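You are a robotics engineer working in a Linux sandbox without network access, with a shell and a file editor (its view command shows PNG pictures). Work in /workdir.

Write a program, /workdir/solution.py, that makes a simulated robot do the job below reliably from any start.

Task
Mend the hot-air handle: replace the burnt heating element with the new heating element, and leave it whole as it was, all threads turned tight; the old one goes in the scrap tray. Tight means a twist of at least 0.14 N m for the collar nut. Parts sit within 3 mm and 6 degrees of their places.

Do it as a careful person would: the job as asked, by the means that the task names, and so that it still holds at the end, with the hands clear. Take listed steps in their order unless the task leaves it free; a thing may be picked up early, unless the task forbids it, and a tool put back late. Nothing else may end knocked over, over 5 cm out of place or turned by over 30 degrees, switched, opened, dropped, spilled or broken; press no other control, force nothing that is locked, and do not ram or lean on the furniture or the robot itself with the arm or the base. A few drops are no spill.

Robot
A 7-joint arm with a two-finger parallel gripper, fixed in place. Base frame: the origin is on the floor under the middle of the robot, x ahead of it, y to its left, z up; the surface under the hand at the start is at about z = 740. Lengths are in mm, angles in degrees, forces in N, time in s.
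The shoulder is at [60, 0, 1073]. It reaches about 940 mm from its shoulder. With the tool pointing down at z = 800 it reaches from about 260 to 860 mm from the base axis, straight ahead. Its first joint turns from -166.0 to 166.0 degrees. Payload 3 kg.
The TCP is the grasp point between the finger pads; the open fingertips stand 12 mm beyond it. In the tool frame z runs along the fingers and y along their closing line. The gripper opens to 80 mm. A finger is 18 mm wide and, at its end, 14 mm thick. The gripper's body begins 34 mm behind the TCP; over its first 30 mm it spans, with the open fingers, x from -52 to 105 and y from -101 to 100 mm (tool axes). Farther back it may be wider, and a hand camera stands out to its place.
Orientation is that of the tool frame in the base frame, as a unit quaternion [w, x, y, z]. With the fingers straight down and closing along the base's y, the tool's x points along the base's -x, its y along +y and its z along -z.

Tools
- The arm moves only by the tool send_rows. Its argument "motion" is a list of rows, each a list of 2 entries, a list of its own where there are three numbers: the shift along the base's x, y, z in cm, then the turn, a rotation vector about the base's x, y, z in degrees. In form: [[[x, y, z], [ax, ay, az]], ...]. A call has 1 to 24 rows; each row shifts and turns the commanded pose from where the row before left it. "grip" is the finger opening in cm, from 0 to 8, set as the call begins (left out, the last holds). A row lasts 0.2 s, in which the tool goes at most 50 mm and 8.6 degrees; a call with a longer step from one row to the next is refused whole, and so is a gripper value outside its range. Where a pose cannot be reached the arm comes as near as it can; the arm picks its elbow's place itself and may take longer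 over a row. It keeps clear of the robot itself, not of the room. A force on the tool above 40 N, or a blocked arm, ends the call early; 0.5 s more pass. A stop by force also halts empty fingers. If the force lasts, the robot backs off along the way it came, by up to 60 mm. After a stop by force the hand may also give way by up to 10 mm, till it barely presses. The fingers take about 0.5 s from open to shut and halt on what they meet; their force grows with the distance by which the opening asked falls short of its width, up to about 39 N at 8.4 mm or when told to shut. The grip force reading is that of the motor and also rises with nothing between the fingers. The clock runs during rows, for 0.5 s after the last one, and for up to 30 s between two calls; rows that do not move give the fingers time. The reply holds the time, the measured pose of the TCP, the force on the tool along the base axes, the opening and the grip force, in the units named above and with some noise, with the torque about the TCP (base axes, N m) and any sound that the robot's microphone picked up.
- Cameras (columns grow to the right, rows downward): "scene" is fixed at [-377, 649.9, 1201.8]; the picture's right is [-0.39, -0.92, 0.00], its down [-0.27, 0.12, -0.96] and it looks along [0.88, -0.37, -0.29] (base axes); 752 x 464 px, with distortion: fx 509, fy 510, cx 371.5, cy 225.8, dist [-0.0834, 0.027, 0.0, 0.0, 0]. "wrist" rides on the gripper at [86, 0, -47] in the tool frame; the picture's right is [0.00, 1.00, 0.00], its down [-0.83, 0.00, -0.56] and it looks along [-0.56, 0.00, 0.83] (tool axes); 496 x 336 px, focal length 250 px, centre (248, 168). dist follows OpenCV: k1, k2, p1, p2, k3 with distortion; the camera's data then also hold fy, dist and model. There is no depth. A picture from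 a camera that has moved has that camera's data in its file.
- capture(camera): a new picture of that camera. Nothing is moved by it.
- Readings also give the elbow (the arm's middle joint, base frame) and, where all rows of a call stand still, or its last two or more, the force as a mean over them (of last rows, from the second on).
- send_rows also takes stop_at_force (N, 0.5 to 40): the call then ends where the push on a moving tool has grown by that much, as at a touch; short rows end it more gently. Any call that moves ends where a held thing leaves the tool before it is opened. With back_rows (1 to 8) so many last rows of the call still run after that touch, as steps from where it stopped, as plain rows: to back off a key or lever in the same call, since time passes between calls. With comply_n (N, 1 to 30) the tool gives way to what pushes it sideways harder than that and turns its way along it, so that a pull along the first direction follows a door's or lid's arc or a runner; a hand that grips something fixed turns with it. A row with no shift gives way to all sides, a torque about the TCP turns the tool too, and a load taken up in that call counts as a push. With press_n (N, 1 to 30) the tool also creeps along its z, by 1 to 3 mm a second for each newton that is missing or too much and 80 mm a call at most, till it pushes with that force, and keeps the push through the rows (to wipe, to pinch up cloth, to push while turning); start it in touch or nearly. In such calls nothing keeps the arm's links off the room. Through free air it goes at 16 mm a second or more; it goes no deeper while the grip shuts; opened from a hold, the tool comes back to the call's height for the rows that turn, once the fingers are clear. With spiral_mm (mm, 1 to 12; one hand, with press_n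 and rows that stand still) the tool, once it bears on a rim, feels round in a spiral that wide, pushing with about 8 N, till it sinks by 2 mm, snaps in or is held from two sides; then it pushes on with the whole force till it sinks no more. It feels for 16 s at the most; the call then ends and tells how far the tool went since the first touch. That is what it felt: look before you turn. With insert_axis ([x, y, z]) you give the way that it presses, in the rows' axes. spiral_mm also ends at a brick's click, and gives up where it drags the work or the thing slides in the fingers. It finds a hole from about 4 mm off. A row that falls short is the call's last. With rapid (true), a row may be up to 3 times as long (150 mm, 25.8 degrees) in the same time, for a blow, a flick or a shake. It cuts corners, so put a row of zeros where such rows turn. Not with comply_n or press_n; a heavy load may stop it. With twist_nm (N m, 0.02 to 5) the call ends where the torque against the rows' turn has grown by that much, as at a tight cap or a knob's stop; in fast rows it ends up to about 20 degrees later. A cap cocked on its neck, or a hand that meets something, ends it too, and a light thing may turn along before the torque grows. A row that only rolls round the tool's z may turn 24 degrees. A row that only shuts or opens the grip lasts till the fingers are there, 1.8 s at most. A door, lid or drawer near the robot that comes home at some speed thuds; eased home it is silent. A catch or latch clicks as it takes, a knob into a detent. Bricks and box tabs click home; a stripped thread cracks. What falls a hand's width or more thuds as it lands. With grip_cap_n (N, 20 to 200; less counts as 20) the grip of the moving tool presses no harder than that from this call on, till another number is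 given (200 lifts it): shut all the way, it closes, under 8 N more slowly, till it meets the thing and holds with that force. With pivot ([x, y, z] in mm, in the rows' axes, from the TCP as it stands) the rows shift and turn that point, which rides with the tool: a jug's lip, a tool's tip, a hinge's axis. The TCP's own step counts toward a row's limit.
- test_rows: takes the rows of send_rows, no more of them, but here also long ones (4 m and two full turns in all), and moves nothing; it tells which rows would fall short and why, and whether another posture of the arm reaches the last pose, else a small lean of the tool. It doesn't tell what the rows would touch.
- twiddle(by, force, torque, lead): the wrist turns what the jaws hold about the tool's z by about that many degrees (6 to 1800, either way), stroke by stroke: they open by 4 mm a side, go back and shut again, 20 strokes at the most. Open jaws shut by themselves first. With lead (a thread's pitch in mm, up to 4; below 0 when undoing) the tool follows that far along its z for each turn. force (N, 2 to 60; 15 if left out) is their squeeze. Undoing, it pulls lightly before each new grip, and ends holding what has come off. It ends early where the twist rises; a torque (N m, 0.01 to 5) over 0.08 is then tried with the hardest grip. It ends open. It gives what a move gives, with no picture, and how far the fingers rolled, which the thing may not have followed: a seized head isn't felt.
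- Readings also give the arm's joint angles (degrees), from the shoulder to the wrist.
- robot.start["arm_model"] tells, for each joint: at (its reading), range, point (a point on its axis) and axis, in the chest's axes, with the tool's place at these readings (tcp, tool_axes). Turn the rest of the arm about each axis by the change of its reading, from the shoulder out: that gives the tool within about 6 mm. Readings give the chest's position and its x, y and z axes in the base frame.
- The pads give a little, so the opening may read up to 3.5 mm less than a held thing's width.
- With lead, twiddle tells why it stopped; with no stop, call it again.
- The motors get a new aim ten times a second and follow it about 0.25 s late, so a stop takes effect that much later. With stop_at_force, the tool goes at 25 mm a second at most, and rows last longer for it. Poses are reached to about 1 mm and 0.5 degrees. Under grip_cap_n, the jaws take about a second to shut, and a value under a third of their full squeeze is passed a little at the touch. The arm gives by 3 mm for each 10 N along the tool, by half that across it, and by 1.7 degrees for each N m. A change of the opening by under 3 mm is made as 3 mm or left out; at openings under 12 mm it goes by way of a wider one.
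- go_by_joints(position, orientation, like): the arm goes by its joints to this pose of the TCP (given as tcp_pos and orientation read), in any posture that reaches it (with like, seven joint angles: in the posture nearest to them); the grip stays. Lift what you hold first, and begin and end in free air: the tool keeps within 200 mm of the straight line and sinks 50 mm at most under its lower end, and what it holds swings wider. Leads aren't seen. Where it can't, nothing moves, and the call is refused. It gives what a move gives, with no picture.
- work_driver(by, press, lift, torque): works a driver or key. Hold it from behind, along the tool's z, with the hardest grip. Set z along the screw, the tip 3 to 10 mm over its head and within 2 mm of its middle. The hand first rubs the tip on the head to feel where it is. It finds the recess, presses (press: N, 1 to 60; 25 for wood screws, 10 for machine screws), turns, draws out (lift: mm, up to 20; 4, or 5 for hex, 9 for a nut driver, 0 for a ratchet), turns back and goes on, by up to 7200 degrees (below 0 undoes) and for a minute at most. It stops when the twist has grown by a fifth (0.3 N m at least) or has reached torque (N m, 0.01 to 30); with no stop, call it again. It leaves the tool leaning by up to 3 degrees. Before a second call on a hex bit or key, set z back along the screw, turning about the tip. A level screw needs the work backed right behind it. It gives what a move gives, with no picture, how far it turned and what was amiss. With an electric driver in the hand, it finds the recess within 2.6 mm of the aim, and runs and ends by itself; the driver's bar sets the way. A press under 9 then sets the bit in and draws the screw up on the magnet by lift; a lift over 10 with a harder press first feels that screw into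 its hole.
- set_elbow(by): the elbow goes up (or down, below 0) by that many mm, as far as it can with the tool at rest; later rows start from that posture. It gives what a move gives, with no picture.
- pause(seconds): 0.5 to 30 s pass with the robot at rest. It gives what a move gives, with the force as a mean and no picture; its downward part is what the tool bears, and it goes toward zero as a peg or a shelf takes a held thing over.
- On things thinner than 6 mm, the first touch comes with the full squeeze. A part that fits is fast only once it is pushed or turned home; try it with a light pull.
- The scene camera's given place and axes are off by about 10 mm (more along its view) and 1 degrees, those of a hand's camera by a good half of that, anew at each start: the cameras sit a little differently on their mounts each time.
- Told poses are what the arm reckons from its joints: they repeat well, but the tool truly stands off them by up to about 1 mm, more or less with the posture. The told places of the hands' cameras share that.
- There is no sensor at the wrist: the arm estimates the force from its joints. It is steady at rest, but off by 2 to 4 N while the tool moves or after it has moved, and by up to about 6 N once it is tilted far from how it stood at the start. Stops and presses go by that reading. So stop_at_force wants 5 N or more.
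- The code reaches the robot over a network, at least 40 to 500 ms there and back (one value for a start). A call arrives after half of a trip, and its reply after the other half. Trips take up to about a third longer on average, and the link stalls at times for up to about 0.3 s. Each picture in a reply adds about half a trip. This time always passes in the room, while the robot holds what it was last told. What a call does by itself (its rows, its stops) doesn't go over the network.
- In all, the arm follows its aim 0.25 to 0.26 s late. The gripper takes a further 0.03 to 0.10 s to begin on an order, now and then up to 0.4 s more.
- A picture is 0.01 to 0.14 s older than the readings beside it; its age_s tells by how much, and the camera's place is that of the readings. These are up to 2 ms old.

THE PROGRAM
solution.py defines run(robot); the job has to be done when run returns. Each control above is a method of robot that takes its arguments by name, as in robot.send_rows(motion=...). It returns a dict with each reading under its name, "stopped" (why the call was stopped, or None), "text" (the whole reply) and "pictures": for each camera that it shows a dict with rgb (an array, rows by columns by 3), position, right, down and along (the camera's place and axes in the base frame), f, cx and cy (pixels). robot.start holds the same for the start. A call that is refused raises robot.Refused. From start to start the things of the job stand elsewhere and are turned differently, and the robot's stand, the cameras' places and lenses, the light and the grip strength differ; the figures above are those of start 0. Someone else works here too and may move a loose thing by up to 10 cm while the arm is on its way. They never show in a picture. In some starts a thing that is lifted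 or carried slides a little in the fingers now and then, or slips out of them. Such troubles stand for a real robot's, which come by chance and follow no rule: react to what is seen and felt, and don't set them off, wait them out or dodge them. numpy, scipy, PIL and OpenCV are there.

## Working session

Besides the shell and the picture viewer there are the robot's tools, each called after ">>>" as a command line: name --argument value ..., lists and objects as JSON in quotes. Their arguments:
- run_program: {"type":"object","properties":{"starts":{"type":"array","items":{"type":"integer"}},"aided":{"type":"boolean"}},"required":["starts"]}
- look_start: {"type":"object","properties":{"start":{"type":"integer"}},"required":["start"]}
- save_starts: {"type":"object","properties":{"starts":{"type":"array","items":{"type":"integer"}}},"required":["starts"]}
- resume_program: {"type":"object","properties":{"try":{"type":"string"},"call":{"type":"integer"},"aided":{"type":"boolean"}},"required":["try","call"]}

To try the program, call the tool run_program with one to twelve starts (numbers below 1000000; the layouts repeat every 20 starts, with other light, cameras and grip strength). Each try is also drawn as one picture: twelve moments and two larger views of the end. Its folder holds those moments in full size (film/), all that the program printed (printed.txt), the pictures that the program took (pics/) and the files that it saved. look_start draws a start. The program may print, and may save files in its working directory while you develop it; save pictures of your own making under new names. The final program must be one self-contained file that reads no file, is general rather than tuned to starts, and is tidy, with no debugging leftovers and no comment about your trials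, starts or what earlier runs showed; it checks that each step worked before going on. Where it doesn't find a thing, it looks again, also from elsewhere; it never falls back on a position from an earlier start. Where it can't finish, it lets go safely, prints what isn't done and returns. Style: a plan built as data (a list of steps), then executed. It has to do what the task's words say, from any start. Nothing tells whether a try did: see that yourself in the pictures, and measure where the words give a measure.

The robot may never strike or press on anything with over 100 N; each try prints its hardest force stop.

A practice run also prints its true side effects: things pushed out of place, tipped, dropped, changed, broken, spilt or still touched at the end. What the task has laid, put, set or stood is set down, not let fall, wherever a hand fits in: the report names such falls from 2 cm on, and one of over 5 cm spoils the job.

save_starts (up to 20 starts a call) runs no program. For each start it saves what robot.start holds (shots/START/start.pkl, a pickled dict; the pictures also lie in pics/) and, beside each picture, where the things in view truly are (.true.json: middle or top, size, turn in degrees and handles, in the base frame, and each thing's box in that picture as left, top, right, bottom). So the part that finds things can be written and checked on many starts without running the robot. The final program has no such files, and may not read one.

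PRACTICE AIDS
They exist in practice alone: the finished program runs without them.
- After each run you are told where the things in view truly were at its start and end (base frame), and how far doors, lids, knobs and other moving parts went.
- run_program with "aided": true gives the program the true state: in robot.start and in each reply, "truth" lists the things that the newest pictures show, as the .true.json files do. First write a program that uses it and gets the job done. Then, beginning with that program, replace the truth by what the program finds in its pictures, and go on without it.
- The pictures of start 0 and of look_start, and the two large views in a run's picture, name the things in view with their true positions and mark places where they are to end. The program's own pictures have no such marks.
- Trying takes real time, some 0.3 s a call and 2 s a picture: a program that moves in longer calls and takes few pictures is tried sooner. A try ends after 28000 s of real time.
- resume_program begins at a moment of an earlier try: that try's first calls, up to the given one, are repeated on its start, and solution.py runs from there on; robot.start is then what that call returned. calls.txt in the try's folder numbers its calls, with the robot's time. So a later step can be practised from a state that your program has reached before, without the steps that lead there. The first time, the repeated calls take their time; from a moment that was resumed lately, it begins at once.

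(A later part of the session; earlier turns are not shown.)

```bash
cd /workdir; cat src/p1*.py src/p2*.py
```

```text
"""Replace the burnt heating element of a hot-air handle.

Lengths are in mm, angles in degrees, forces in N. A pose of the hand is
[x, y, z, yaw, tilt]: the wrist camera faces the heading `yaw`, and the fingers
lean from straight down toward that heading by `tilt`.
"""
import itertools
import warnings
from collections import namedtuple

import cv2
import numpy as np
from scipy.ndimage import distance_transform_edt, map_coordinates
from scipy.optimize import least_squares
from scipy.spatial.transform import Rotation

UP = np.array([0.0, 0.0, 1.0])
TABLE = 740.0
TRAVEL_HEIGHT = 1070.0

# The handle, as heights above the floor and radii.
PLATE_TOP, PLATE_HALF = TABLE + 6.8, 47.7
SHOULDER = TABLE + 118.0
SOCKET_TOP = TABLE + 121.0
NUT_TOP, NUT_RADIUS, NUT_PITCH = TABLE + 125.0, 18.8, 1.5
NOZZLE_TOP, BORE_RADIUS = TABLE + 194.0, 3.85

# The heating element: a ceramic body with two pins at its foot.
BODY_LENGTH, BODY_RADIUS, TOP_RADIUS = 48.0, 7.5, 5.8
PIN_LENGTH, PIN_OFFSET, PIN_RADIUS, HOLE_RADIUS = 7.0, 4.0, 1.05, 1.3

# The parts that stand on the handle. `seat` is the height of the foot there; `grip` counts from the foot.
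# `radius` is the widest, `bore` the hole at the top; `colours` bounds the logarithms of G, R/G and B/G, white being 0.
Part = namedtuple("Part", "name seat length grip width radius bore colours")
BARREL = Part("barrel", SHOULDER, 76.0, 46.0, 22.0, 19.5, BORE_RADIUS, ((-4, -0.15, -0.2), (-0.2, 0.35, 0.3)))
SLEEVE = Part("sleeve", SHOULDER, 54.0, 37.0, 18.0, 9.5, 8.0, ((-4, 0.08, -0.9), (0.3, 0.4, -0.37)))
OLD_ELEMENT = Part("old element", SOCKET_TOP - PIN_LENGTH, 55.0, 41.0, 15.0, 8.0, 0.0, ((-4, 0.08, -0.27), (-0.75, 0.4, 0.05)))
NEW_ELEMENT = OLD_ELEMENT._replace(name="new element")

TRAY_HALF, TRAY_TOP, TRAY_FLOOR = np.array([60.0, 42.5]), TABLE + 28.0, TABLE + 4.0
MAT_TOP, CARD_SLOPE, CARD_TOP = TABLE + 4.0, 60.0, TABLE + 270.0


class Trouble(Exception):
    """A step could not be done."""


# ---------------------------------------------------------------- geometry

def unit(vector):
    vector = np.asarray(vector, float)
    return vector / np.linalg.norm(vector, axis=-1, keepdims=True)


def rotation(vector):
    """The matrix of a rotation vector in degrees."""
    return cv2.Rodrigues(np.radians(np.asarray(vector, float)))[0]


def turn_between(start, goal):
    """The rotation vector in degrees that takes one frame to another."""
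    return Rotation.from_matrix(goal @ start.T).as_rotvec(degrees=True)


def heading(yaw, rise=0.0):
    yaw, rise = np.radians(yaw), np.radians(rise)
    return np.array([np.cos(yaw) * np.cos(rise), np.sin(yaw) * np.cos(rise), np.sin(rise)])


def bearing(vector):
    return np.degrees(np.arctan2(vector[1], vector[0]))


def wrap(angle, period=360.0):
    return (angle + period / 2) % period - period / 2


def at_height(point, z):
    return np.array([point[0], point[1], z], float)


def make_pose(point, yaw, tilt=0.0):
    return np.array([*point, yaw, tilt], float)


def moved(pose, shift=(0, 0, 0), yaw=0.0, tilt=0.0):
    return pose + make_pose(shift, yaw, tilt)


def tool_axes(pose):
    """The tool's x, y and z axes as columns."""
    y, z = heading(pose[3] + 90), heading(pose[3], pose[4] - 90)
    return np.column_stack([heading(pose[3] + 180, -pose[4]), y, z])


def steps_between(start, goal, step, turn_step):
    """Evenly spaced poses after `start`, up to and including `goal`."""
    way = goal - start
    count = max(np.linalg.norm(way[:3]) / step, np.linalg.norm(way[3:]) / turn_step, 1)
    return np.linspace(start, goal, int(np.ceil(count - 1e-6)) + 1)[1:]


def lattice(*ranges):
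    return np.array(list(itertools.product(*ranges)), float)


def square_grid(centre, reach, step):
    line = np.arange(-reach, reach + step / 2, step)
    return lattice(line, line, [0]) + centre


# Balls on the forearm: along it from the wrist, along the wrist's axis, radius.
FOREARM = np.array([(0, -8, 52), (0, 35, 58), (0, 80, 58), (-55, 95, 38), (-100, 88, 38), (-140, 78, 38),
                    (-180, 50, 52), (-220, 0, 62), (-280, 0, 65), (-340, 0, 80)], float)
MOST_SWIVEL = 42.0


class Kinematics:
    """The arm's joints, from the model given at the start."""

    def __init__(self, start):
        model = start["arm_model"]
        chest, origin = np.array(start["chest axes"]).T, np.array(start["chest position"])
        self.zero = np.array(model["at"])
        self.low, self.high = np.array(model["range"]).T
        self.low[3] = max(self.low[3], 28)  # the elbow is stretched out at about this angle
        self.points = np.array(model["point"]) @ chest.T + origin
        self.axes = unit(np.array(model["axis"]) @ chest.T)
        self.tcp = chest @ model["tcp"] + origin
        self.tool = Rotation.from_matrix(chest @ np.array(model["tool_axes"]).T).as_matrix()
        self.shoulder = self.points[1]

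    def forward(self, joints):
        """The TCP, the tool's axes, and a point and the axis of every joint."""
        turn, shift, points, axes = np.eye(3), np.zeros(3), [], []
        for point, axis, angle in zip(self.points, self.axes, joints - self.zero):
            points.append(turn @ point + shift)
            axes.append(turn @ axis)
            turn = turn @ rotation(axis * angle)
            shift = points[-1] - turn @ point
        return turn @ self.tcp + shift, turn @ self.tool, np.array(points), np.array(axes)

    def solve(self, pose, joints, rounds=8):
        """The joints nearest to the given ones that reach the pose, or None."""
        goal = tool_axes(pose)
        for _ in range(rounds):
            tcp, tool, points, axes = self.forward(joints)
            error = np.r_[(pose[:3] - tcp) / 300, cv2.Rodrigues(goal @ tool.T)[0].ravel()]
            if np.linalg.norm(error) < 0.003:
                return joints
            jacobian = np.vstack([np.cross(axes, tcp - points).T / 300, axes.T])
            change = np.degrees(jacobian.T @ np.linalg.solve(jacobian @ jacobian.T + 1e-4 * np.eye(6), error))
            joints = np.clip(joints + change * min(1, 15 / np.abs(change).max()), self.low, self.high)
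        return None

    def upright_posture(self, pose):
        """Elbow-up joints for a pose with the fingers straight down, or None."""
        facing = bearing(pose[:3] - self.shoulder)
        middle = (self.low[6] + self.high[6]) / 2
        roll = middle + wrap(facing - pose[3] - middle)
        return self.solve(pose, np.array([facing, 0, 0, 110, 0, 80, roll]), 40)

    def margin(self, joints):
        """How far the posture is from a joint's end, from a straight wrist, or from an elbow swung out."""
        points = self.forward(joints)[2]
        reach = unit(points[5] - self.shoulder)
        elbow, up = (unit(np.cross(reach, v)) for v in (points[3] - self.shoulder, UP))
        swivel = np.degrees(np.arccos(np.clip(elbow @ up, -1, 1)))
        return min(np.minimum(joints - self.low, self.high - joints).min(), abs(joints[5]) - 8, MOST_SWIVEL - swivel)

    def links(self, joints):
        """Balls [x, y, z, radius] that cover the forearm and the wrist."""
        tcp, tool, points, axes = self.forward(joints)
        forearm = points[5] + FOREARM[:, :1] * axes[4] + FOREARM[:, 1:2] * axes[5]
        housing = tcp - np.outer([165, 205, 240], tool[:, 2])
        return np.column_stack([np.vstack([forearm, housing]), np.r_[FOREARM[:, 2], 48, 48, 48]])


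# ---------------------------------------------------------------- pictures

# A piece of outline: points, their tangents, their outward directions, and the
# weights of R, G and B in which the inside exceeds the outside (None: any change).
Outline = namedtuple("Outline", "points tangents outward gain")
FINGER_ROW = 228  # the wrist camera sees the fingers from this row on
DARKER, BLUER, GOLDEN = (-0.33, -0.33, -0.33), (0, 0, 1), (0.7, 0, -0.7)


class View:
    """A picture with its camera; `mount` corrects the camera's told place."""

    def __init__(self, picture, mount=np.zeros(6)):
        self.rgb = picture["rgb"].astype(np.float32)
        self.told_place = np.array(picture["position"], float)
        self.told_axes = Rotation.from_matrix(np.column_stack([picture[k] for k in ("right", "down", "along")])).as_matrix()
        self.focal = np.array([picture["f"], picture.get("fy", picture["f"])])
        self.centre = np.array([picture["cx"], picture["cy"]]) - 0.5
        self.distortion = picture.get("dist", (0, 0))
        self.remount(mount)

    def remount(self, mount):
        self.place = self.told_place + self.told_axes @ mount[:3]
        self.axes = self.told_axes @ rotation(mount[3:])

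    def pixels(self, points):
        local = (points - self.place) @ self.axes
        flat = local[..., :2] / np.maximum(local[..., 2:], 1e-3)
        square = np.minimum((flat ** 2).sum(-1, keepdims=True), 4)
        return flat * (1 + self.distortion[0] * square + self.distortion[1] * square ** 2) * self.focal + self.centre

    def sample(self, pixels, image=None):
        """Colours at sub-pixel places; NaN outside the picture."""
        image = self.rgb if image is None else image
        count = pixels.size // 2
        sheet = np.resize(pixels.astype(np.float32), (-(-count // 1024), 1024, 2))
        found = cv2.remap(image, sheet, None, cv2.INTER_LINEAR, borderValue=(np.nan,) * 4)
        return found.reshape(-1, 3)[:count].reshape(pixels.shape[:-1] + (3,))

    def colours(self, points, image=None):
        return self.sample(self.pixels(points), image)

    def facing(self, centre, axis):
        """Two directions across an axis: toward the camera, and sideways."""
        toward = self.place - centre
        toward = unit(toward - axis * (toward @ axis))
        return toward, np.cross(axis, toward)

    def flanks(self, centre, axis, span, radius, gain, count=10):
        """Both sides of a cylinder's silhouette."""
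        toward, side = self.facing(centre, axis)
        sine = min(radius / ((self.place - centre) @ toward), 0.9)
        outward = np.repeat([sign * side * np.sqrt(1 - sine ** 2) + sine * toward for sign in (1, -1)], count, 0)
        spine = np.tile(centre + np.outer(np.linspace(*span, count), axis), (2, 1))
        return Outline(spine + radius * outward, np.tile(axis, (2 * count, 1)), outward, gain)

    def rim(self, centre, axis, radius, span, gain, outward=None, count=12):
        """An arc of a circle; its angle 0 is the point nearest to the camera."""
        toward, side = self.facing(centre, axis)
        angles = np.radians(np.linspace(*span, count))[:, None]
        radial = np.cos(angles) * toward + np.sin(angles) * side
        outward = radial if outward is None else np.tile(outward, (count, 1))
        return Outline(centre + radius * radial, np.cross(axis, radial), outward, gain)

    def edges(self, outline, reach):
        """The strongest edge across each outline point: pixel, normal and weight."""
        here = self.pixels(outline.points)
        along = unit(self.pixels(outline.points + 0.3 * outline.tangents) - here)
        normal = along[:, ::-1] * [1, -1]
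        normal[((self.pixels(outline.points + 0.3 * outline.outward) - here) * normal).sum(1) < 0] *= -1
        offsets = np.arange(-reach - 1, reach + 1.01, 0.25)
        across = here[:, None] + offsets[:, None] * normal[:, None]
        profile = np.mean([self.sample(across + k * along[:, None]) for k in (-1, 0, 1)], 0)
        drop, offsets = profile[:, :-6] - profile[:, 6:], offsets[3:-3]
        strength = np.linalg.norm(drop, axis=2) / 1.7 if outline.gain is None else drop @ outline.gain
        inside = np.isfinite(strength).all(1)
        strength = np.nan_to_num(strength)
        peak, best = strength.max(1), offsets[strength.argmax(1)]
        mass = np.maximum(strength - 0.6 * peak[:, None], 0) * (np.abs(offsets - best[:, None]) < 1.6)
        offset = mass @ offsets / np.maximum(mass.sum(1), 1e-6)
        weight = inside * (np.abs(best) < reach) * np.clip(peak / 15 - 0.3, 0, 1)
        return here + normal * offset[:, None], normal, weight


def fit_outlines(views, model, guess, spread, reaches=(6, 4, 2)):
    """Fit parameters so that model(view, parameters) lies on the views' edges.

    Returns the parameters and the share of the outline that found its edge.
    """
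    guess = values = np.array(guess, float)
    for reach in reaches:
        seen = [[view.edges(outline, reach) for outline in model(view, values)] for view in views]

        def misses(trial):
            return np.concatenate([weight * ((view.pixels(outline.points) - pixel) * normal).sum(1)
                                   for view, edges in zip(views, seen)
                                   for outline, (pixel, normal, weight) in zip(model(view, trial), edges)])

        scale = reach / 6
        values = guess + spread * least_squares(
            lambda change: np.r_[misses(guess + spread * change), scale * change],
            (values - guess) / spread, loss="cauchy", f_scale=scale, max_nfev=15).x
    weights = np.concatenate([weight for edges in seen for _, _, weight in edges])
    return values, np.mean(np.abs(misses(values)) < 0.8 * weights)


def spot_handle(view, places):
    """The place that looks most like a black grip on a pale plate, or None."""
    toward = unit((view.place - places) * [1, 1, 0])[:, None]
    side, image = np.cross(UP, toward), cv2.GaussianBlur(view.rgb, (0, 0), 0.8)

    def colours(local):
        return view.colours(places[:, None] + toward * local[:, :1] + side * local[:, 1:2] + UP * local[:, 2:], image) + 4

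    def front_arc(radius, height, span):
        return np.array([radius * heading(angle) + UP * height for angle in range(-span, span + 1, 20)])

    grip = colours(lattice([12], [-9, 0, 9], range(44, 116, 10)))
    beside = colours(lattice([0], [-29, 29], range(55, 116, 15)))
    plate = colours(np.vstack([front_arc(37, 6, 100), front_arc(27, 18, 40)]))
    white = np.log(np.median(plate, 1))
    table = np.log(colours(front_arc(78, 0, 100))) - white[:, None]
    dark = np.percentile(grip.max(2), 85, axis=1)
    evidence = np.nan_to_num([np.log(np.percentile(plate.min(2), 15, axis=1) / dark) / 0.7,
                              np.log(np.percentile(beside.max(2), 30, axis=1) / dark) / 0.4,
                              np.percentile(np.ptp(table, axis=2), 30, axis=1) / 0.4,
                              (0.6 - np.ptp(white, axis=1)) / 0.25], nan=-1)
    score = np.minimum(evidence, 1).min(0) + 0.1 * np.minimum(evidence, 2).mean(0)
    return places[score.argmax()] if score.max() > 0.85 else None


def calibrate(views, place):
    """Fit the camera's mount, the handle's place and its plate's yaw together."""
    ring = np.arange(0, 360, 5)
    corners = sum(np.nansum(view.colours(at_height(place, PLATE_TOP) + 57 * np.array([heading(a) for a in ring]))[:, 2]
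                            * np.exp(4j * np.radians(ring))) for view in views)
    yaw = np.degrees(np.angle(corners)) / 4 + 45

    def model(view, values):
        view.remount(values[:6])
        axis = values[6:8]
        outlines = [view.rim(at_height(axis, NOZZLE_TOP), UP, BORE_RADIUS, (0, 330), DARKER),
                    view.flanks(at_height(axis, NUT_TOP), UP, (-16, -6), NUT_RADIUS, DARKER, 4)]
        for side in (0, 90, 180, 270):
            if (view.told_place - place) @ heading(yaw + side) < PLATE_HALF + 8:
                outward, along = heading(values[8] + side), heading(values[8] + side + 90)
                points = at_height(axis, PLATE_TOP) + PLATE_HALF * outward + np.outer(np.linspace(-42, 42, 16), along)
                outlines.append(Outline(points, np.tile(along, (16, 1)), np.tile(outward, (16, 1)), BLUER))
        return outlines

    values, share = fit_outlines(views, model, [0] * 6 + [*place[:2], yaw],
                                 np.array([5, 5, 10, 0.6, 0.6, 0.6, 8, 8, 8]), (12, 8, 5, 3, 2))
    return values[:6], at_height(values[6:8], TABLE), values[8], share


def fit_bore(view, top, radius):
    """The middle of the dark hole in a standing part's top, if it is near there."""
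    def model(view, xy):
        return [view.rim(at_height(xy, top[2]), UP, radius, (0, 340), DARKER, count=18)]

    fits = [fit_outlines([view], model, guess[:2], np.array([5.0, 5.0]), (6, 3, 2)) for guess in square_grid(top, 5, 5)]
    xy, share = max(fits, key=lambda fit: fit[1] - np.linalg.norm(fit[0] - top[:2]) / 100)
    print("bore", xy - top[:2], round(share, 2))  # dbg
    return at_height(xy, top[2]) if share > 0.6 else None


def socket_outlines(view, top):
    return [view.rim(top, UP, BODY_RADIUS, (100, 260), BLUER),
            view.rim(at_height(top, top[2] + SHOULDER - SOCKET_TOP), UP, BODY_RADIUS, (-80, 80), BLUER)]


def fit_socket(views, top, yaw=None):
    """The middle of the socket's top, the heading through its holes, and the share of the outline found."""
    def holes(top, yaw):
        return [top + side * PIN_OFFSET * heading(yaw) for side in (1, -1)]

    def model(view, values):
        return socket_outlines(view, values[:3]) + [view.rim(hole, UP, HOLE_RADIUS, (0, 315), DARKER, count=8)
                                                    for hole in holes(values[:3], values[3])]

    top, _ = fit_outlines(views, socket_outlines, top, np.array([3, 3, 1.0]), (8, 4, 2))
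    if yaw is None:
        yaw = min(range(0, 180, 3), key=lambda yaw: sum(view.colours(np.array(holes(top, yaw))).sum() for view in views))
    values, share = fit_outlines(views, model, [*top, yaw], np.array([1, 1, 1, 4.0]), (1.5, 1.5))
    return values[:3], values[3], share


def body_outlines(view, centre, axis):
    """The silhouette of the new element's body; the axis points to the pins."""
    top = centre - axis * BODY_LENGTH / 2
    return [view.flanks(centre, axis, (-20, 22), BODY_RADIUS, BLUER, 14),
            view.rim(centre + axis * BODY_LENGTH / 2, axis, BODY_RADIUS, (-60, 60), BLUER, axis, 8),
            view.rim(top, axis, TOP_RADIUS, (120, 240) if (top - view.place) @ axis > 0 else (-60, 60), BLUER, -axis, 8)]


def foot_outlines(view, centre, axis):
    """The part of it that stands out of the fingers, against any background."""
    return [view.flanks(centre, axis, (18.5, 23), BODY_RADIUS, None, 5),
            view.rim(centre + axis * BODY_LENGTH / 2, axis, BODY_RADIUS, (-60, 60), None, axis, 8)]


def pin_outlines(view, centre, axis, across):
    return [view.flanks(centre + axis * BODY_LENGTH / 2 + side * PIN_OFFSET * across, axis, (2, 5), PIN_RADIUS, GOLDEN, 6)
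            for side in (1, -1)]


def pin_evidence(view, centre, axis, across):
    """How much more golden than their sides the two pins' places are."""
    side = view.facing(centre, axis)[1]
    local = lattice([-PIN_OFFSET, PIN_OFFSET], BODY_LENGTH / 2 + np.arange(3, 6.6, 0.5), [-2.2, 0, 2.2])
    gold = np.nan_to_num(view.colours(centre + local @ [across, axis, side]) @ GOLDEN).reshape(2, -1, 3)
    return np.sqrt(np.maximum(gold[..., 1] - np.maximum(gold[..., 0], gold[..., 2]), 0)).mean()


def lying_frame(values):
    """Middle, axis and pin-to-pin direction from [x, y, z, yaw, rise, roll]."""
    axis = heading(*values[3:5])
    return values[:3], axis, rotation(axis * values[5]) @ heading(values[3] + 90)


def fit_body(views, values, spread, reaches, body=body_outlines):
    """Fit all but the roll."""
    found, share = fit_outlines(views, lambda view, x: body(view, x[:3], heading(*x[3:])), values[:5],
                                np.array(spread, float), reaches)
    return np.r_[found, values[5]], share


def fit_element(views, values, spread, body=body_outlines):
    """Fit body and pins together, from near by."""
    def model(view, x):
        centre, axis, across = lying_frame(x)
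        return body(view, centre, axis) + pin_outlines(view, centre, axis, across)
    return fit_outlines(views, model, values, np.array(spread, float), (2, 1.5, 1.5))


def fit_lying_element(views, centre, yaw):
    """[x, y, z, yaw, rise, roll] of an element that lies roughly there, or None."""
    guesses = []
    for flip in (0, 180):
        values, share = fit_body(views, [*centre, yaw + flip, 0, 0], [6, 6, 1.5, 6, 1], (12, 7, 4, 2))
        singles = [fit_body([view], values, [1, 1, 0.01, 1, 0.01], (3, 2))[0] for view in views]
        for roll in range(-90, 90, 5):
            evidence = np.mean([pin_evidence(view, *lying_frame(np.r_[single[:5], roll])) for view, single in zip(views, singles)])
            guesses.append((evidence, share, [*values[:5], roll]))
    evidence, share, values = max(guesses)
    print("lying", np.array(values), round(evidence, 2), round(share, 2), round(max(g[0] for g in guesses if abs(wrap(g[2][3] - values[3])) > 90), 2))  # dbg
    return np.array(values) if share > 0.5 and evidence > 1 else None


def fit_held_element(views, values):
    """Fit where the element has shifted and rolled to between the fingers."""
    values, _ = fit_body(views, values, [2, 2, 0.01, 0.3, 0.01], (5, 3, 2), foot_outlines)
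    values[5] = max(values[5] + np.arange(-16, 17, 2),
                    key=lambda roll: sum(pin_evidence(view, *lying_frame(np.r_[values[:5], roll])) for view in views))
    return fit_element(views, values, [1, 1, 0.01, 0.3, 0.01, 8], foot_outlines)
```

```bash
cd /workdir; cat src/p3.py src/p4.py
```

```text
# ---------------------------------------------------------------- the bench

def prism(outside, top):
    """A distance function for a shape with the given footprint, up to a height."""
    def distance(points):
        across, above = outside(points[:, :2]), points[:, 2] - top
        return np.hypot(np.maximum(across, 0), np.maximum(above, 0)) + np.minimum(np.maximum(across, above), 0)
    return distance


def disc(centre, radius):
    return lambda xy: np.linalg.norm(xy - centre[:2], axis=-1) - radius


def rectangle(centre, yaw, half):
    axes = np.array([heading(yaw)[:2], heading(yaw + 90)[:2]]).T

    def outside(xy):
        beyond = np.abs((xy - centre[:2]) @ axes) - half
        return np.linalg.norm(np.maximum(beyond, 0), axis=-1) + np.minimum(beyond.max(-1), 0)
    return outside


def opened(mask, size):
    return cv2.morphologyEx(mask.astype(np.uint8), cv2.MORPH_OPEN, np.ones((size, size))) > 0


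# A part on its side: the middle of its axis, the heading of its foot, and where along that it may be gripped.
Lying = namedtuple("Lying", "part centre yaw holds", defaults=[(0, 8, -8, 15, -15)])


class Bench:
    """A map of the table round the handle, and what the hand must keep clear of."""

    CELL, FIRST, SHAPE = 2.0, np.array([-260.0, -300.0]), (280, 330)

    def __init__(self, handle, yaw, views):
        self.handle, self.yaw, self.first_views = handle, yaw, views
        self.axes = np.array([heading(yaw), heading(yaw + 90)])
        self.local = np.stack(np.indices(self.SHAPE), -1) * self.CELL + self.FIRST
        self.cells = handle + self.local @ self.axes
        self.plate = rectangle(handle, yaw, PLATE_HALF + 0.5)
        self.obstacles = {"plate": prism(self.plate, PLATE_TOP), "stand": prism(disc(handle, 28), TABLE + 42),
                          "grip": prism(disc(handle, 21), SOCKET_TOP + 6)}
        self.white = np.nanmedian([self.plate_colour(view) for view in views], 0)
        self.posts, self.lying, self.tray = {}, {}, None
        self.stand("stack", handle, 12, NOZZLE_TOP)
        self.update(views)

    def stand(self, name, place, radius, top):
        """Note something upright."""
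        self.take(name)
        self.posts[name] = (place, radius, top)
        self.obstacles[name] = prism(disc(place, radius), top)

    def lay(self, lying):
        """Note a part on its side."""
        part = lying.part
        self.take(part.name)
        self.lying[part.name] = lying
        outside = rectangle(lying.centre, lying.yaw, np.array([part.length / 2 + 4, part.radius + 1]))
        self.obstacles[part.name] = prism(outside, lying.centre[2] + part.radius + 2)

    def take(self, name):
        for notes in (self.posts, self.lying, self.obstacles):
            notes.pop(name, None)

    def clearance(self, points, ignore=()):
        return np.min([distance(points) for name, distance in self.obstacles.items() if name not in ignore], 0)

    def floor(self, place):
        """The height of what a thing at this place rests on."""
        tops = {"plate": PLATE_TOP, "tray floor": TRAY_FLOOR, "mat": MAT_TOP}
        below = at_height(place, TABLE)[None]
        return max([TABLE] + [top for name, top in tops.items() if name in self.obstacles and self.obstacles[name](below) < 0])

    def plate_colour(self, view):
        return np.nanmedian(view.colours(view.rim(at_height(self.handle, PLATE_TOP), UP, 38, (-100, 100), None).points), 0)

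    def balanced(self, view, blur=0.6):
        return cv2.GaussianBlur(view.rgb, (0, 0), blur) / np.float32(self.white)

    def top_view(self, view, height, image=None):
        """The picture, or an image made from it, laid on a level plane; NaN where it is hidden."""
        image = self.balanced(view) if image is None else image.copy()
        image[FINGER_ROW:] = np.nan
        hidden = np.zeros(image.shape[:2], np.uint8)
        for place, radius, top in [(self.handle, 26, SOCKET_TOP + 6), *self.posts.values()]:
            hull = np.vstack([view.rim(at_height(place, z), UP, radius + 2, (0, 330), None).points
                              for z in np.linspace(TABLE, top + 2, 8)])
            hull = hull[(hull - view.place) @ view.axes[:, 2] > 10]
            if len(hull):
                cv2.fillConvexPoly(hidden, cv2.convexHull(view.pixels(hull).clip(-2e3, 2e3).astype(np.int32)), 1)
        image[hidden > 0] = np.nan
        return view.colours(self.cells + UP * (height - TABLE), image)

    def blobs(self, mask):
        """The rectangle round each patch of a mask: centre, yaw of its long side, length, width, fill."""
        count, labels = cv2.connectedComponents(mask.astype(np.uint8))
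        for label in range(1, count):
            points = self.cells[labels == label][:, :2]
            centre, size, angle = cv2.minAreaRect(points.astype(np.float32))
            length, width = max(size) + self.CELL / 2, min(size) + self.CELL / 2
            yield (at_height(centre, TABLE), angle + 90 * (size[1] > size[0]), length, width,
                   len(points) * self.CELL ** 2 / (length * width))

    def update(self, views):
        """Map the card, the tray, the mat, the lying element and all else from these views."""
        xy = self.cells[..., :2]
        mosaic = np.nanmedian([self.top_view(view, TABLE + 6) for view in views], 0)
        red, green, blue = np.moveaxis(mosaic, -1, 0)
        pale = (mosaic.min(-1) > 0.74 * mosaic.max(-1)) & (green > 0.4)
        tint = np.log(np.stack([red / green, blue / green], -1))
        wood = np.abs(tint - np.nanmedian(tint[np.abs(self.plate(xy) - 25) < 15], 0)).max(-1)
        cloth = (red < 0.8 * green) & (red > 0.4 * green) & (blue < green) & (blue > 0.6 * green)
        fixed = self.map_card(pale) | (self.plate(xy) < 2) | self.map_tray(views, mosaic)
        known = fixed | (wood < 0.2) | cloth | self.map_mat((red > 2 * green) & (blue > 0.5 * green))
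        for place, radius, _ in self.posts.values():
            known |= disc(place, radius + 20)(xy) < 0
        self.map_element(pale & ~fixed, known)
        for part, centre, yaw, _ in self.lying.values():
            known |= rectangle(centre, yaw, np.array([part.length / 2, part.radius]))(xy) < 0.8 * part.radius
        self.obstacles["clutter"] = prism(self.distance_to(opened(~known, 5)), TABLE + 30)
        self.obstacles["beyond"] = prism(lambda xy: (xy - self.cells[0, 0, :2]) @ self.axes[1, :2], TABLE + 90)
        self.surfaces = [self.distance_to(opened(~surface, 2)) for surface in (wood < 0.1, cloth)]

    def free_spots(self, radius):
        """Places with this much bare, level table round them."""
        spots = self.cells[5::10, 5::10].reshape(-1, 3)
        bare = np.max([surface(spots[:, :2]) for surface in self.surfaces], 0)
        inside = np.abs(self.local[5::10, 5::10].reshape(-1, 2) - self.local.mean((0, 1))) < np.multiply(self.SHAPE, self.CELL / 2) - radius
        return spots[inside.all(1) & (bare > radius) & (self.clearance(spots + UP) > radius)]

    def distance_to(self, mask):
        field = (distance_transform_edt(~mask) - 0.5) * self.CELL

        def outside(xy):
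            cells = ((xy - self.handle[:2]) @ self.axes[:, :2].T - self.FIRST) / self.CELL
            return map_coordinates(field, cells.T, order=1, mode="nearest")
        return outside

    def map_card(self, pale):
        """The instruction card leans back from a foot line behind the handle."""
        lines = lattice(range(90, 285, 2), np.linspace(-0.16, 0.16, 33))
        across = np.arange(-200.0, 140.0, 6)
        ahead = lines[:, :1] + lines[:, 1:] * across

        def share(offset):
            cells = (np.stack(np.broadcast_arrays(ahead + offset, across), -1) - self.FIRST) / self.CELL
            return map_coordinates(pale.astype(float), np.moveaxis(cells, -1, 0), order=1).mean(1)

        step = share(3) + share(9) - share(-3) - share(-9)
        if step.max() < 0.7:
            raise Trouble("the instruction card was not seen")
        distance, slant = lines[step.argmax()]
        back = unit(self.axes[0] - slant * self.axes[1])
        foot = self.handle + self.axes[0] * distance
        normal = heading(bearing(back) + 180, 90 - CARD_SLOPE)
        self.obstacles["card"] = lambda points: np.maximum((points - foot) @ normal - 3, points[:, 2] - CARD_TOP)
        return (self.cells - foot) @ back > -5

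    def map_tray(self, views, mosaic):
        """The tray's rim is where all views see yellow at its height."""
        layers = np.array([self.top_view(view, TRAY_TOP) for view in views])
        yellow = is_yellow(layers).sum(0) > 0.7 * np.isfinite(layers[..., 0]).sum(0)
        self.tray = None
        for centre, yaw, length, width, fill in self.blobs(opened(yellow, 2)):
            if np.abs([length, width] - 2 * TRAY_HALF).max() < 14 and fill > 0.5:
                self.tray = (centre, yaw)
                outside = rectangle(centre, yaw, TRAY_HALF)
                self.obstacles["tray"] = prism(lambda xy: np.abs(outside(xy) + 2) - 3, TRAY_TOP + 1)
                self.obstacles["tray floor"] = prism(outside, TRAY_FLOOR)
                return outside(self.cells[..., :2]) < np.where(is_yellow(mosaic), 30, 8)
        return np.zeros(self.SHAPE, bool)

    def map_mat(self, red):
        """The small red mat has a cup at its middle."""
        self.take("mat")
        self.take("cup")
        for centre, yaw, length, width, fill in self.blobs(opened(red, 3)):
            if 52 < width <= length < 76 and fill > 0.6:
                outside = rectangle(centre, yaw, 32.0)
                self.obstacles["mat"] = prism(outside, MAT_TOP)
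                self.obstacles["cup"] = prism(disc(centre, 13), TABLE + 25)
                return outside(self.cells[..., :2]) < 3
        return np.zeros(self.SHAPE, bool)

    def match(self, inside, around, yaw, bars):
        """How well and at which cell a shape fits two maps; its bars are (middle, length, width) along the yaw."""
        window = (np.stack(np.indices((51, 51)), -1) - 25) * self.CELL @ self.axes[:, :2]
        outside = np.min([rectangle(middle * heading(yaw), yaw, np.array([length, width]) / 2)(window)
                          for middle, length, width in bars], 0)
        inner, outer = (cv2.filter2D(np.float32(layer), -1, zone / zone.sum(), borderType=cv2.BORDER_CONSTANT)
                        for layer, zone in ((inside, outside < -0.5), (around, np.abs(outside - 8) < 4)))
        score = inner * outer
        return score.max(), np.unravel_index(score.argmax(), self.SHAPE), yaw

    def map_element(self, pale, background):
        """The new element is the pale bar that has nothing but known things round it."""
        self.take(NEW_ELEMENT.name)
        score, cell, yaw = max(self.match(pale, background & ~pale, yaw, [(0, BODY_LENGTH, 2 * BODY_RADIUS)])
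                               for yaw in np.arange(0, 180, 7.5))
        if score > 0.4:
            self.lay(Lying(NEW_ELEMENT, at_height(self.cells[cell], self.floor(self.cells[cell]) + BODY_RADIUS), yaw))

    def coloured(self, view, part):
        """An image that is 1 where the picture has the part's colours."""
        red, green, blue = np.moveaxis(np.log(self.balanced(view, 1.0) + 0.01), -1, 0)
        return np.dstack([cv2.inRange(np.dstack([green, red - green, blue - green]), *part.colours) / np.float32(255)] * 3)

    def find_part(self, part, views):
        """Note a lost part, standing or lying, where its colours show and did not show at first."""
        masks = [(self.coloured(new, part), cv2.dilate(self.coloured(old, part), None)) for new, old in zip(views, self.first_views)]

        def layer(height):
            fresh = np.array([self.top_view(new, TABLE + height, now) * (1 - np.nan_to_num(old.colours(self.cells + UP * height, then)))
                              for new, old, (now, then) in zip(views, self.first_views, masks)])[..., 0]
            return np.nansum(fresh, 0) / np.maximum(np.isfinite(fresh).sum(0), 2)

        upright, flat = np.min([layer(height) for height in (14, 30, 46)], 0), layer(0.8 * part.radius + 2)
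        standing, foot, _ = self.match(upright, 1 - upright, 0, [(0, part.width - 4, part.width - 4)])
        if part is BARREL:
            score, cell, yaw, nut = max((*self.match(flat, 1 - flat, yaw, [(9, 58, 22), (-28, 20, 10), (nut, 19, 37)]), nut)
                                        for nut, yaw in lattice(range(-8, 29, 6), range(0, 360, 10)))
            holds = (min(nut - 24, -8),)
        else:
            score, cell, yaw = max(self.match(flat, 1 - flat, yaw, [(0, 50, part.width)]) for yaw in np.arange(0, 180, 7.5))
            holds = Lying._field_defaults["holds"]
        print("found", part.name, "standing", round(standing, 2), self.cells[foot], "lying", round(score, 2), self.cells[cell], yaw, holds)  # dbg
        if part.bore and standing > max(score, 0.3):
            self.stand(part.name, self.cells[foot], part.radius, self.floor(self.cells[foot]) + part.length)
        elif score > 0.3:
            self.lay(Lying(part, at_height(self.cells[cell], self.floor(self.cells[cell]) + 0.9 * part.radius), yaw, holds))

    def tray_is_there(self, view):
        """Whether a picture from over the tray shows it where it was mapped."""
        layer, outside = self.top_view(view, TRAY_TOP), rectangle(*self.tray, TRAY_HALF)(self.cells[..., :2])
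        yellow, seen = is_yellow(layer), np.isfinite(layer[..., 0])
        inner, outer = (yellow[seen & zone].mean() for zone in (outside < 0, np.abs(outside - 20) < 10))
        print("tray", round(inner, 2), round(outer, 2))  # dbg
        return inner > 0.6 and outer < 0.1

    def tray_holds(self, view, part):
        """Whether a picture from over the tray shows the part in it."""
        layer = self.top_view(view, TRAY_FLOOR + part.radius, self.coloured(view, part))[..., 0]
        area = np.nansum(layer[rectangle(*self.tray, TRAY_HALF)(self.cells[..., :2]) < -3]) * self.CELL ** 2
        print("in tray", round(area))  # dbg
        return area > 0.3 * part.length * part.width


def is_yellow(colours):
    red, green, blue = np.moveaxis(colours, -1, 0)
    return (blue < 0.42 * green) & (red > green) & (red < 1.8 * green)


# ---------------------------------------------------------------- the arm

CAMERA_PLACE, CAMERA_AXIS = np.array([86.0, 0.0, -47.0]), unit([-0.56, 0.0, 0.83])
JOINT_MARGIN = 7.0


def balls(points, radius):
    return np.column_stack([points, np.broadcast_to(radius, len(points))])


def hand_balls(opening):
    """Balls [x, y, z, radius] in the tool frame that cover the hand."""
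    finger = np.vstack([balls(lattice([-9, -3, 3, 9], [0, 7, 14], [12, 5, -2, -10]), 1.0),
                        balls(lattice([-10, 0, 10], [0, 10, 20], [-20]), 3.0),
                        balls(lattice([-10, 0, 10], [0, 14, 27], [-32]), 3.0)]) + [0, opening / 2, 0, 0]
    along = np.linspace(-100, 100, 17)
    body = np.vstack([lattice([-24, 0, 24], along, [-34]), lattice([-32, 32], along, [-55, -78, -100]),
                      lattice([0], [-101, 101], [-55, -78, -100]), lattice([-52, -40], [-17, 0, 17], [-45, -66, -87]),
                      lattice([70, 88, 105], [-13, 13], [-36, -54, -72]), lattice([50, 70], [-10, 10], [-70, -110])])
    flange = [[0, 0, -120, 56], [45, 45, -122, 28], [0, 65, -122, 28], [0, -90, -110, 22], [38, 0, -88, 12]]
    return np.vstack([finger, finger * [1, -1, 1, 1], balls(body, 5.0), flange])


class Arm:
    """Moves the hand along ways that are checked against the joints and the bench."""

    def __init__(self, robot):
        self.robot, self.kinematics = robot, Kinematics(robot.start)
        self.reading, self.sounds = robot.start, []
        self.bench, self.mount = None, np.zeros(6)
        self.pose = np.zeros(5)
        self.opening, self.held, self.load = 80.0, None, np.zeros((0, 4))
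        self.take_over()

    # ---- readings

    def read(self, name):
        return np.array(self.reading[name], float)

    @property
    def tcp(self):
        return self.read("tcp_pos")

    @property
    def axes(self):
        return Rotation.from_quat(np.roll(self.read("orientation"), -1)).as_matrix()

    @property
    def width(self):
        return self.reading["gripper_width"]

    @property
    def lift(self):
        """The upward force on the hand."""
        return self.reading["ft_force"][2]

    @property
    def cover(self):
        return np.vstack([hand_balls(self.opening), self.load])

    def take_over(self):
        """Aim at where the hand is."""
        self.aim, self.aim_axes = self.tcp, self.axes
        yaw = self.pose[3] + wrap(bearing(self.axes[:, 1]) - 90 - self.pose[3])
        self.pose = make_pose(self.tcp, yaw, np.degrees(np.arctan2(self.axes[:, 2] @ heading(yaw), -self.axes[2, 2])))

    def look(self, camera="wrist"):
        picture = self.robot.capture(camera=camera)["pictures"][camera]
        return View(picture, self.mount) if camera == "wrist" else View(picture)

    # ---- plain moves

    def send(self, rows, **options):
        """Run rows of [shift, turn]; returns False if they were stopped."""
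        motion = [[[float(x) / 10 for x in row[:3]], [float(x) for x in row[3:]]] for row in rows]
        return self.heed(self.robot.send_rows(motion=motion, **options))

    def heed(self, reading):
        """Take in the reply to a move; returns False if the move was stopped."""
        self.reading = reading
        self.sounds += str(reading.get("heard") or "").replace(",", " ").split()
        if reading["stopped"]:
            self.take_over()
        if self.held and self.width < self.opening - 4:
            part = self.held
            self.open(part.width + 20)
            raise Trouble(f"the {part.name} has slipped out of the fingers")
        return not reading["stopped"]

    def row_to(self, point, axes):
        row = np.round(np.r_[point - self.aim, turn_between(self.aim_axes, axes)], 1)
        self.aim, self.aim_axes = self.aim + row[:3], rotation(row[3:]) @ self.aim_axes
        return row

    def slide(self, goal, step=35.0, turn_step=7.0, **options):
        """Go straight to a pose; returns False if the hand was stopped on the way."""
        poses = list(steps_between(self.pose, goal, step, turn_step)) + [goal]
        for first in range(0, len(poses), 24):
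            rows = [self.row_to(pose[:3], tool_axes(pose)) for pose in poses[first:first + 24]]
            self.pose = poses[first + len(rows) - 1].copy()
            if not self.send(rows, **options):
                return False
        return True

    def go(self, goal, step=35.0, **options):
        """Go straight to a pose where nothing should be in the way."""
        if (not self.slide(goal, step, **options) or np.linalg.norm(self.tcp - goal[:3]) > 8
                or np.linalg.norm(turn_between(self.axes, tool_axes(goal))) > 3):
            self.take_over()
            raise Trouble(f"the hand did not get where it was sent ({self.reading['stopped']})")

    def rise(self, height, step=15.0):
        self.go(moved(self.pose, UP * height), step)

    def trim(self):
        """Take out most of what is left between the pose asked for and the pose read."""
        shift, turn = self.pose[:3] - self.tcp, turn_between(self.axes, tool_axes(self.pose))
        if 0.5 < np.linalg.norm(shift) < 8 and np.linalg.norm(turn) < 3:
            self.send([self.row_to(self.aim + 0.8 * shift, rotation(turn) @ self.aim_axes), np.zeros(6)])

    def open(self, opening):
        self.opening, self.held, self.load = opening, None, np.zeros((0, 4))
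        self.send([np.zeros(6)], grip=opening / 10)

    def close(self, force):
        self.send([np.zeros(6)], grip=0, grip_cap_n=force)
        self.opening = self.width
        return self.width

    # ---- planned moves

    def room(self, pose, cover, ignore=(), joints=None):
        """The least gap between the bench and the given balls on the hand."""
        placed = balls(pose[:3] + cover[:, :3] @ tool_axes(pose).T, cover[:, 3])
        if joints is not None:
            placed = np.vstack([placed, self.kinematics.links(joints)])
        gaps = placed[:, 2] - TABLE
        if self.bench is not None:
            gaps = np.minimum(gaps, self.bench.clearance(placed[:, :3], ignore))
        return (gaps - placed[:, 3]).min()

    def track(self, joints, way, cover=None, ignore=(), spare=10.0):
        """The joints at the end of a way, or None where it is blocked or out of reach."""
        for start, goal in zip(way, way[1:]):
            straight_up = goal[2] > start[2] and np.allclose(np.delete(goal - start, 2), 0)
            for pose in steps_between(start, goal, 20, 7):
                joints = self.kinematics.solve(pose, joints)
                if joints is None or self.kinematics.margin(joints) < JOINT_MARGIN:
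                    return None
                needed = min(spare, 0.2 * np.linalg.norm(pose - way[0]), 0.2 * np.linalg.norm(pose - way[-1]))
                if cover is not None and not straight_up and self.room(pose, cover, ignore, joints) < needed:
                    return None
        return joints

    def find_way(self, start, joints, goal, cover):
        """The lowest way between two poses and the joints at its end, or None."""
        goal = make_pose(goal[:3], start[3] + wrap(goal[3] - start[3]), goal[4])
        low = min(start[2], goal[2])
        for height in sorted({min(low + lift, TRAVEL_HEIGHT) for lift in (0, 40, 90, 150, 220, 330)}):
            way = [start] + [moved(end, UP * (height - end[2])) for end in (start, goal) if end[2] < height] + [goal]
            end_joints = self.track(joints, way, cover)
            if end_joints is not None:
                return way, end_joints
        return None

    def overhead(self, pose):
        """Poses with the fingers down, above everything and near the given one."""
        offset = (pose[:3] - self.kinematics.shoulder) * [1, 1, 0]
        point = self.kinematics.shoulder + unit(offset) * np.clip(np.linalg.norm(offset), 440, 680)
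        return [make_pose(at_height(point, TRAVEL_HEIGHT), pose[3] + twist) for twist in (0, 50, -50)]

    def entry(self, goal, cover):
        """An overhead pose with its joints from which the goal is reached, and the joints there; or None."""
        for top in self.overhead(goal):
            joints = self.kinematics.upright_posture(top)
            if joints is None or self.kinematics.margin(joints) < JOINT_MARGIN:
                continue
            found = self.track(joints, [top, goal]) is not None and self.find_way(top, joints, goal, cover)
            if found:
                return top, joints, found[1]
        return None

    def reaches(self, way, cover, ignore=()):
        """The joints at the end of a way that is entered from overhead, or None."""
        entry = self.entry(way[0], cover)
        return None if entry is None else self.track(entry[2], way, cover, ignore, 0)

    def travel(self, goal):
        """Go to a pose in free air; by way of a fresh posture overhead if the direct way ends in a poor one."""
        cover = self.cover
        entry = self.entry(goal, cover)
        if self.follow(goal, cover, entry and entry[2]):
            return
        if entry is None:
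            raise Trouble("a place is out of the arm's reach")
        self.withdraw()
        self.change_posture(*entry[:2])
        if not self.follow(goal, cover):
            raise Trouble("no free way was found")

    def withdraw(self):
        """Bring the hand up above everything."""
        while self.pose[2] < TRAVEL_HEIGHT - 5 and not any(self.follow(top, self.cover) for top in self.overhead(self.pose)):
            inward = (self.overhead(self.pose)[0] - self.pose)[:3] * [1, 1, 0]
            self.go(moved(self.pose, 30 * UP + inward / 8, tilt=np.clip(-self.pose[4], -4, 4)))

    def follow(self, goal, cover, liked=None):
        found = self.find_way(self.pose, self.read("joint angles"), goal, cover)
        if found is None or liked is not None and np.abs(found[1] - liked).max() > 35:
            return False
        for pose in found[0][1:]:
            self.go(pose)
        return True

    def change_posture(self, pose, joints, halvings=2):
        quaternion = np.roll(Rotation.from_matrix(tool_axes(pose)).as_quat(), 1)
        try:
            reading = self.robot.go_by_joints(position=pose[:3].tolist(), orientation=quaternion.tolist(), like=joints.tolist())
        except self.robot.Refused as refusal:
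            if not halvings:
                raise Trouble(f"the arm could not change its posture ({refusal})") from None
            middle = (self.read("joint angles") + joints) / 2
            tcp, tool, _, _ = self.kinematics.forward(middle)
            self.change_posture(self.overhead(make_pose(tcp, bearing(tool[:, 1]) - 90))[0], middle, halvings - 1)
            return self.change_posture(pose, joints, halvings - 1)
        self.pose, self.aim, self.aim_axes = pose.copy(), pose[:3].copy(), tool_axes(pose)
        if not self.heed(reading):
            raise Trouble(f"the arm was stopped ({reading['stopped']})")

    def near(self, pose):
        """The same pose, with its yaw counted from the hand's."""
        return make_pose(pose[:3], self.pose[3] + wrap(pose[3] - self.pose[3]), pose[4])
```

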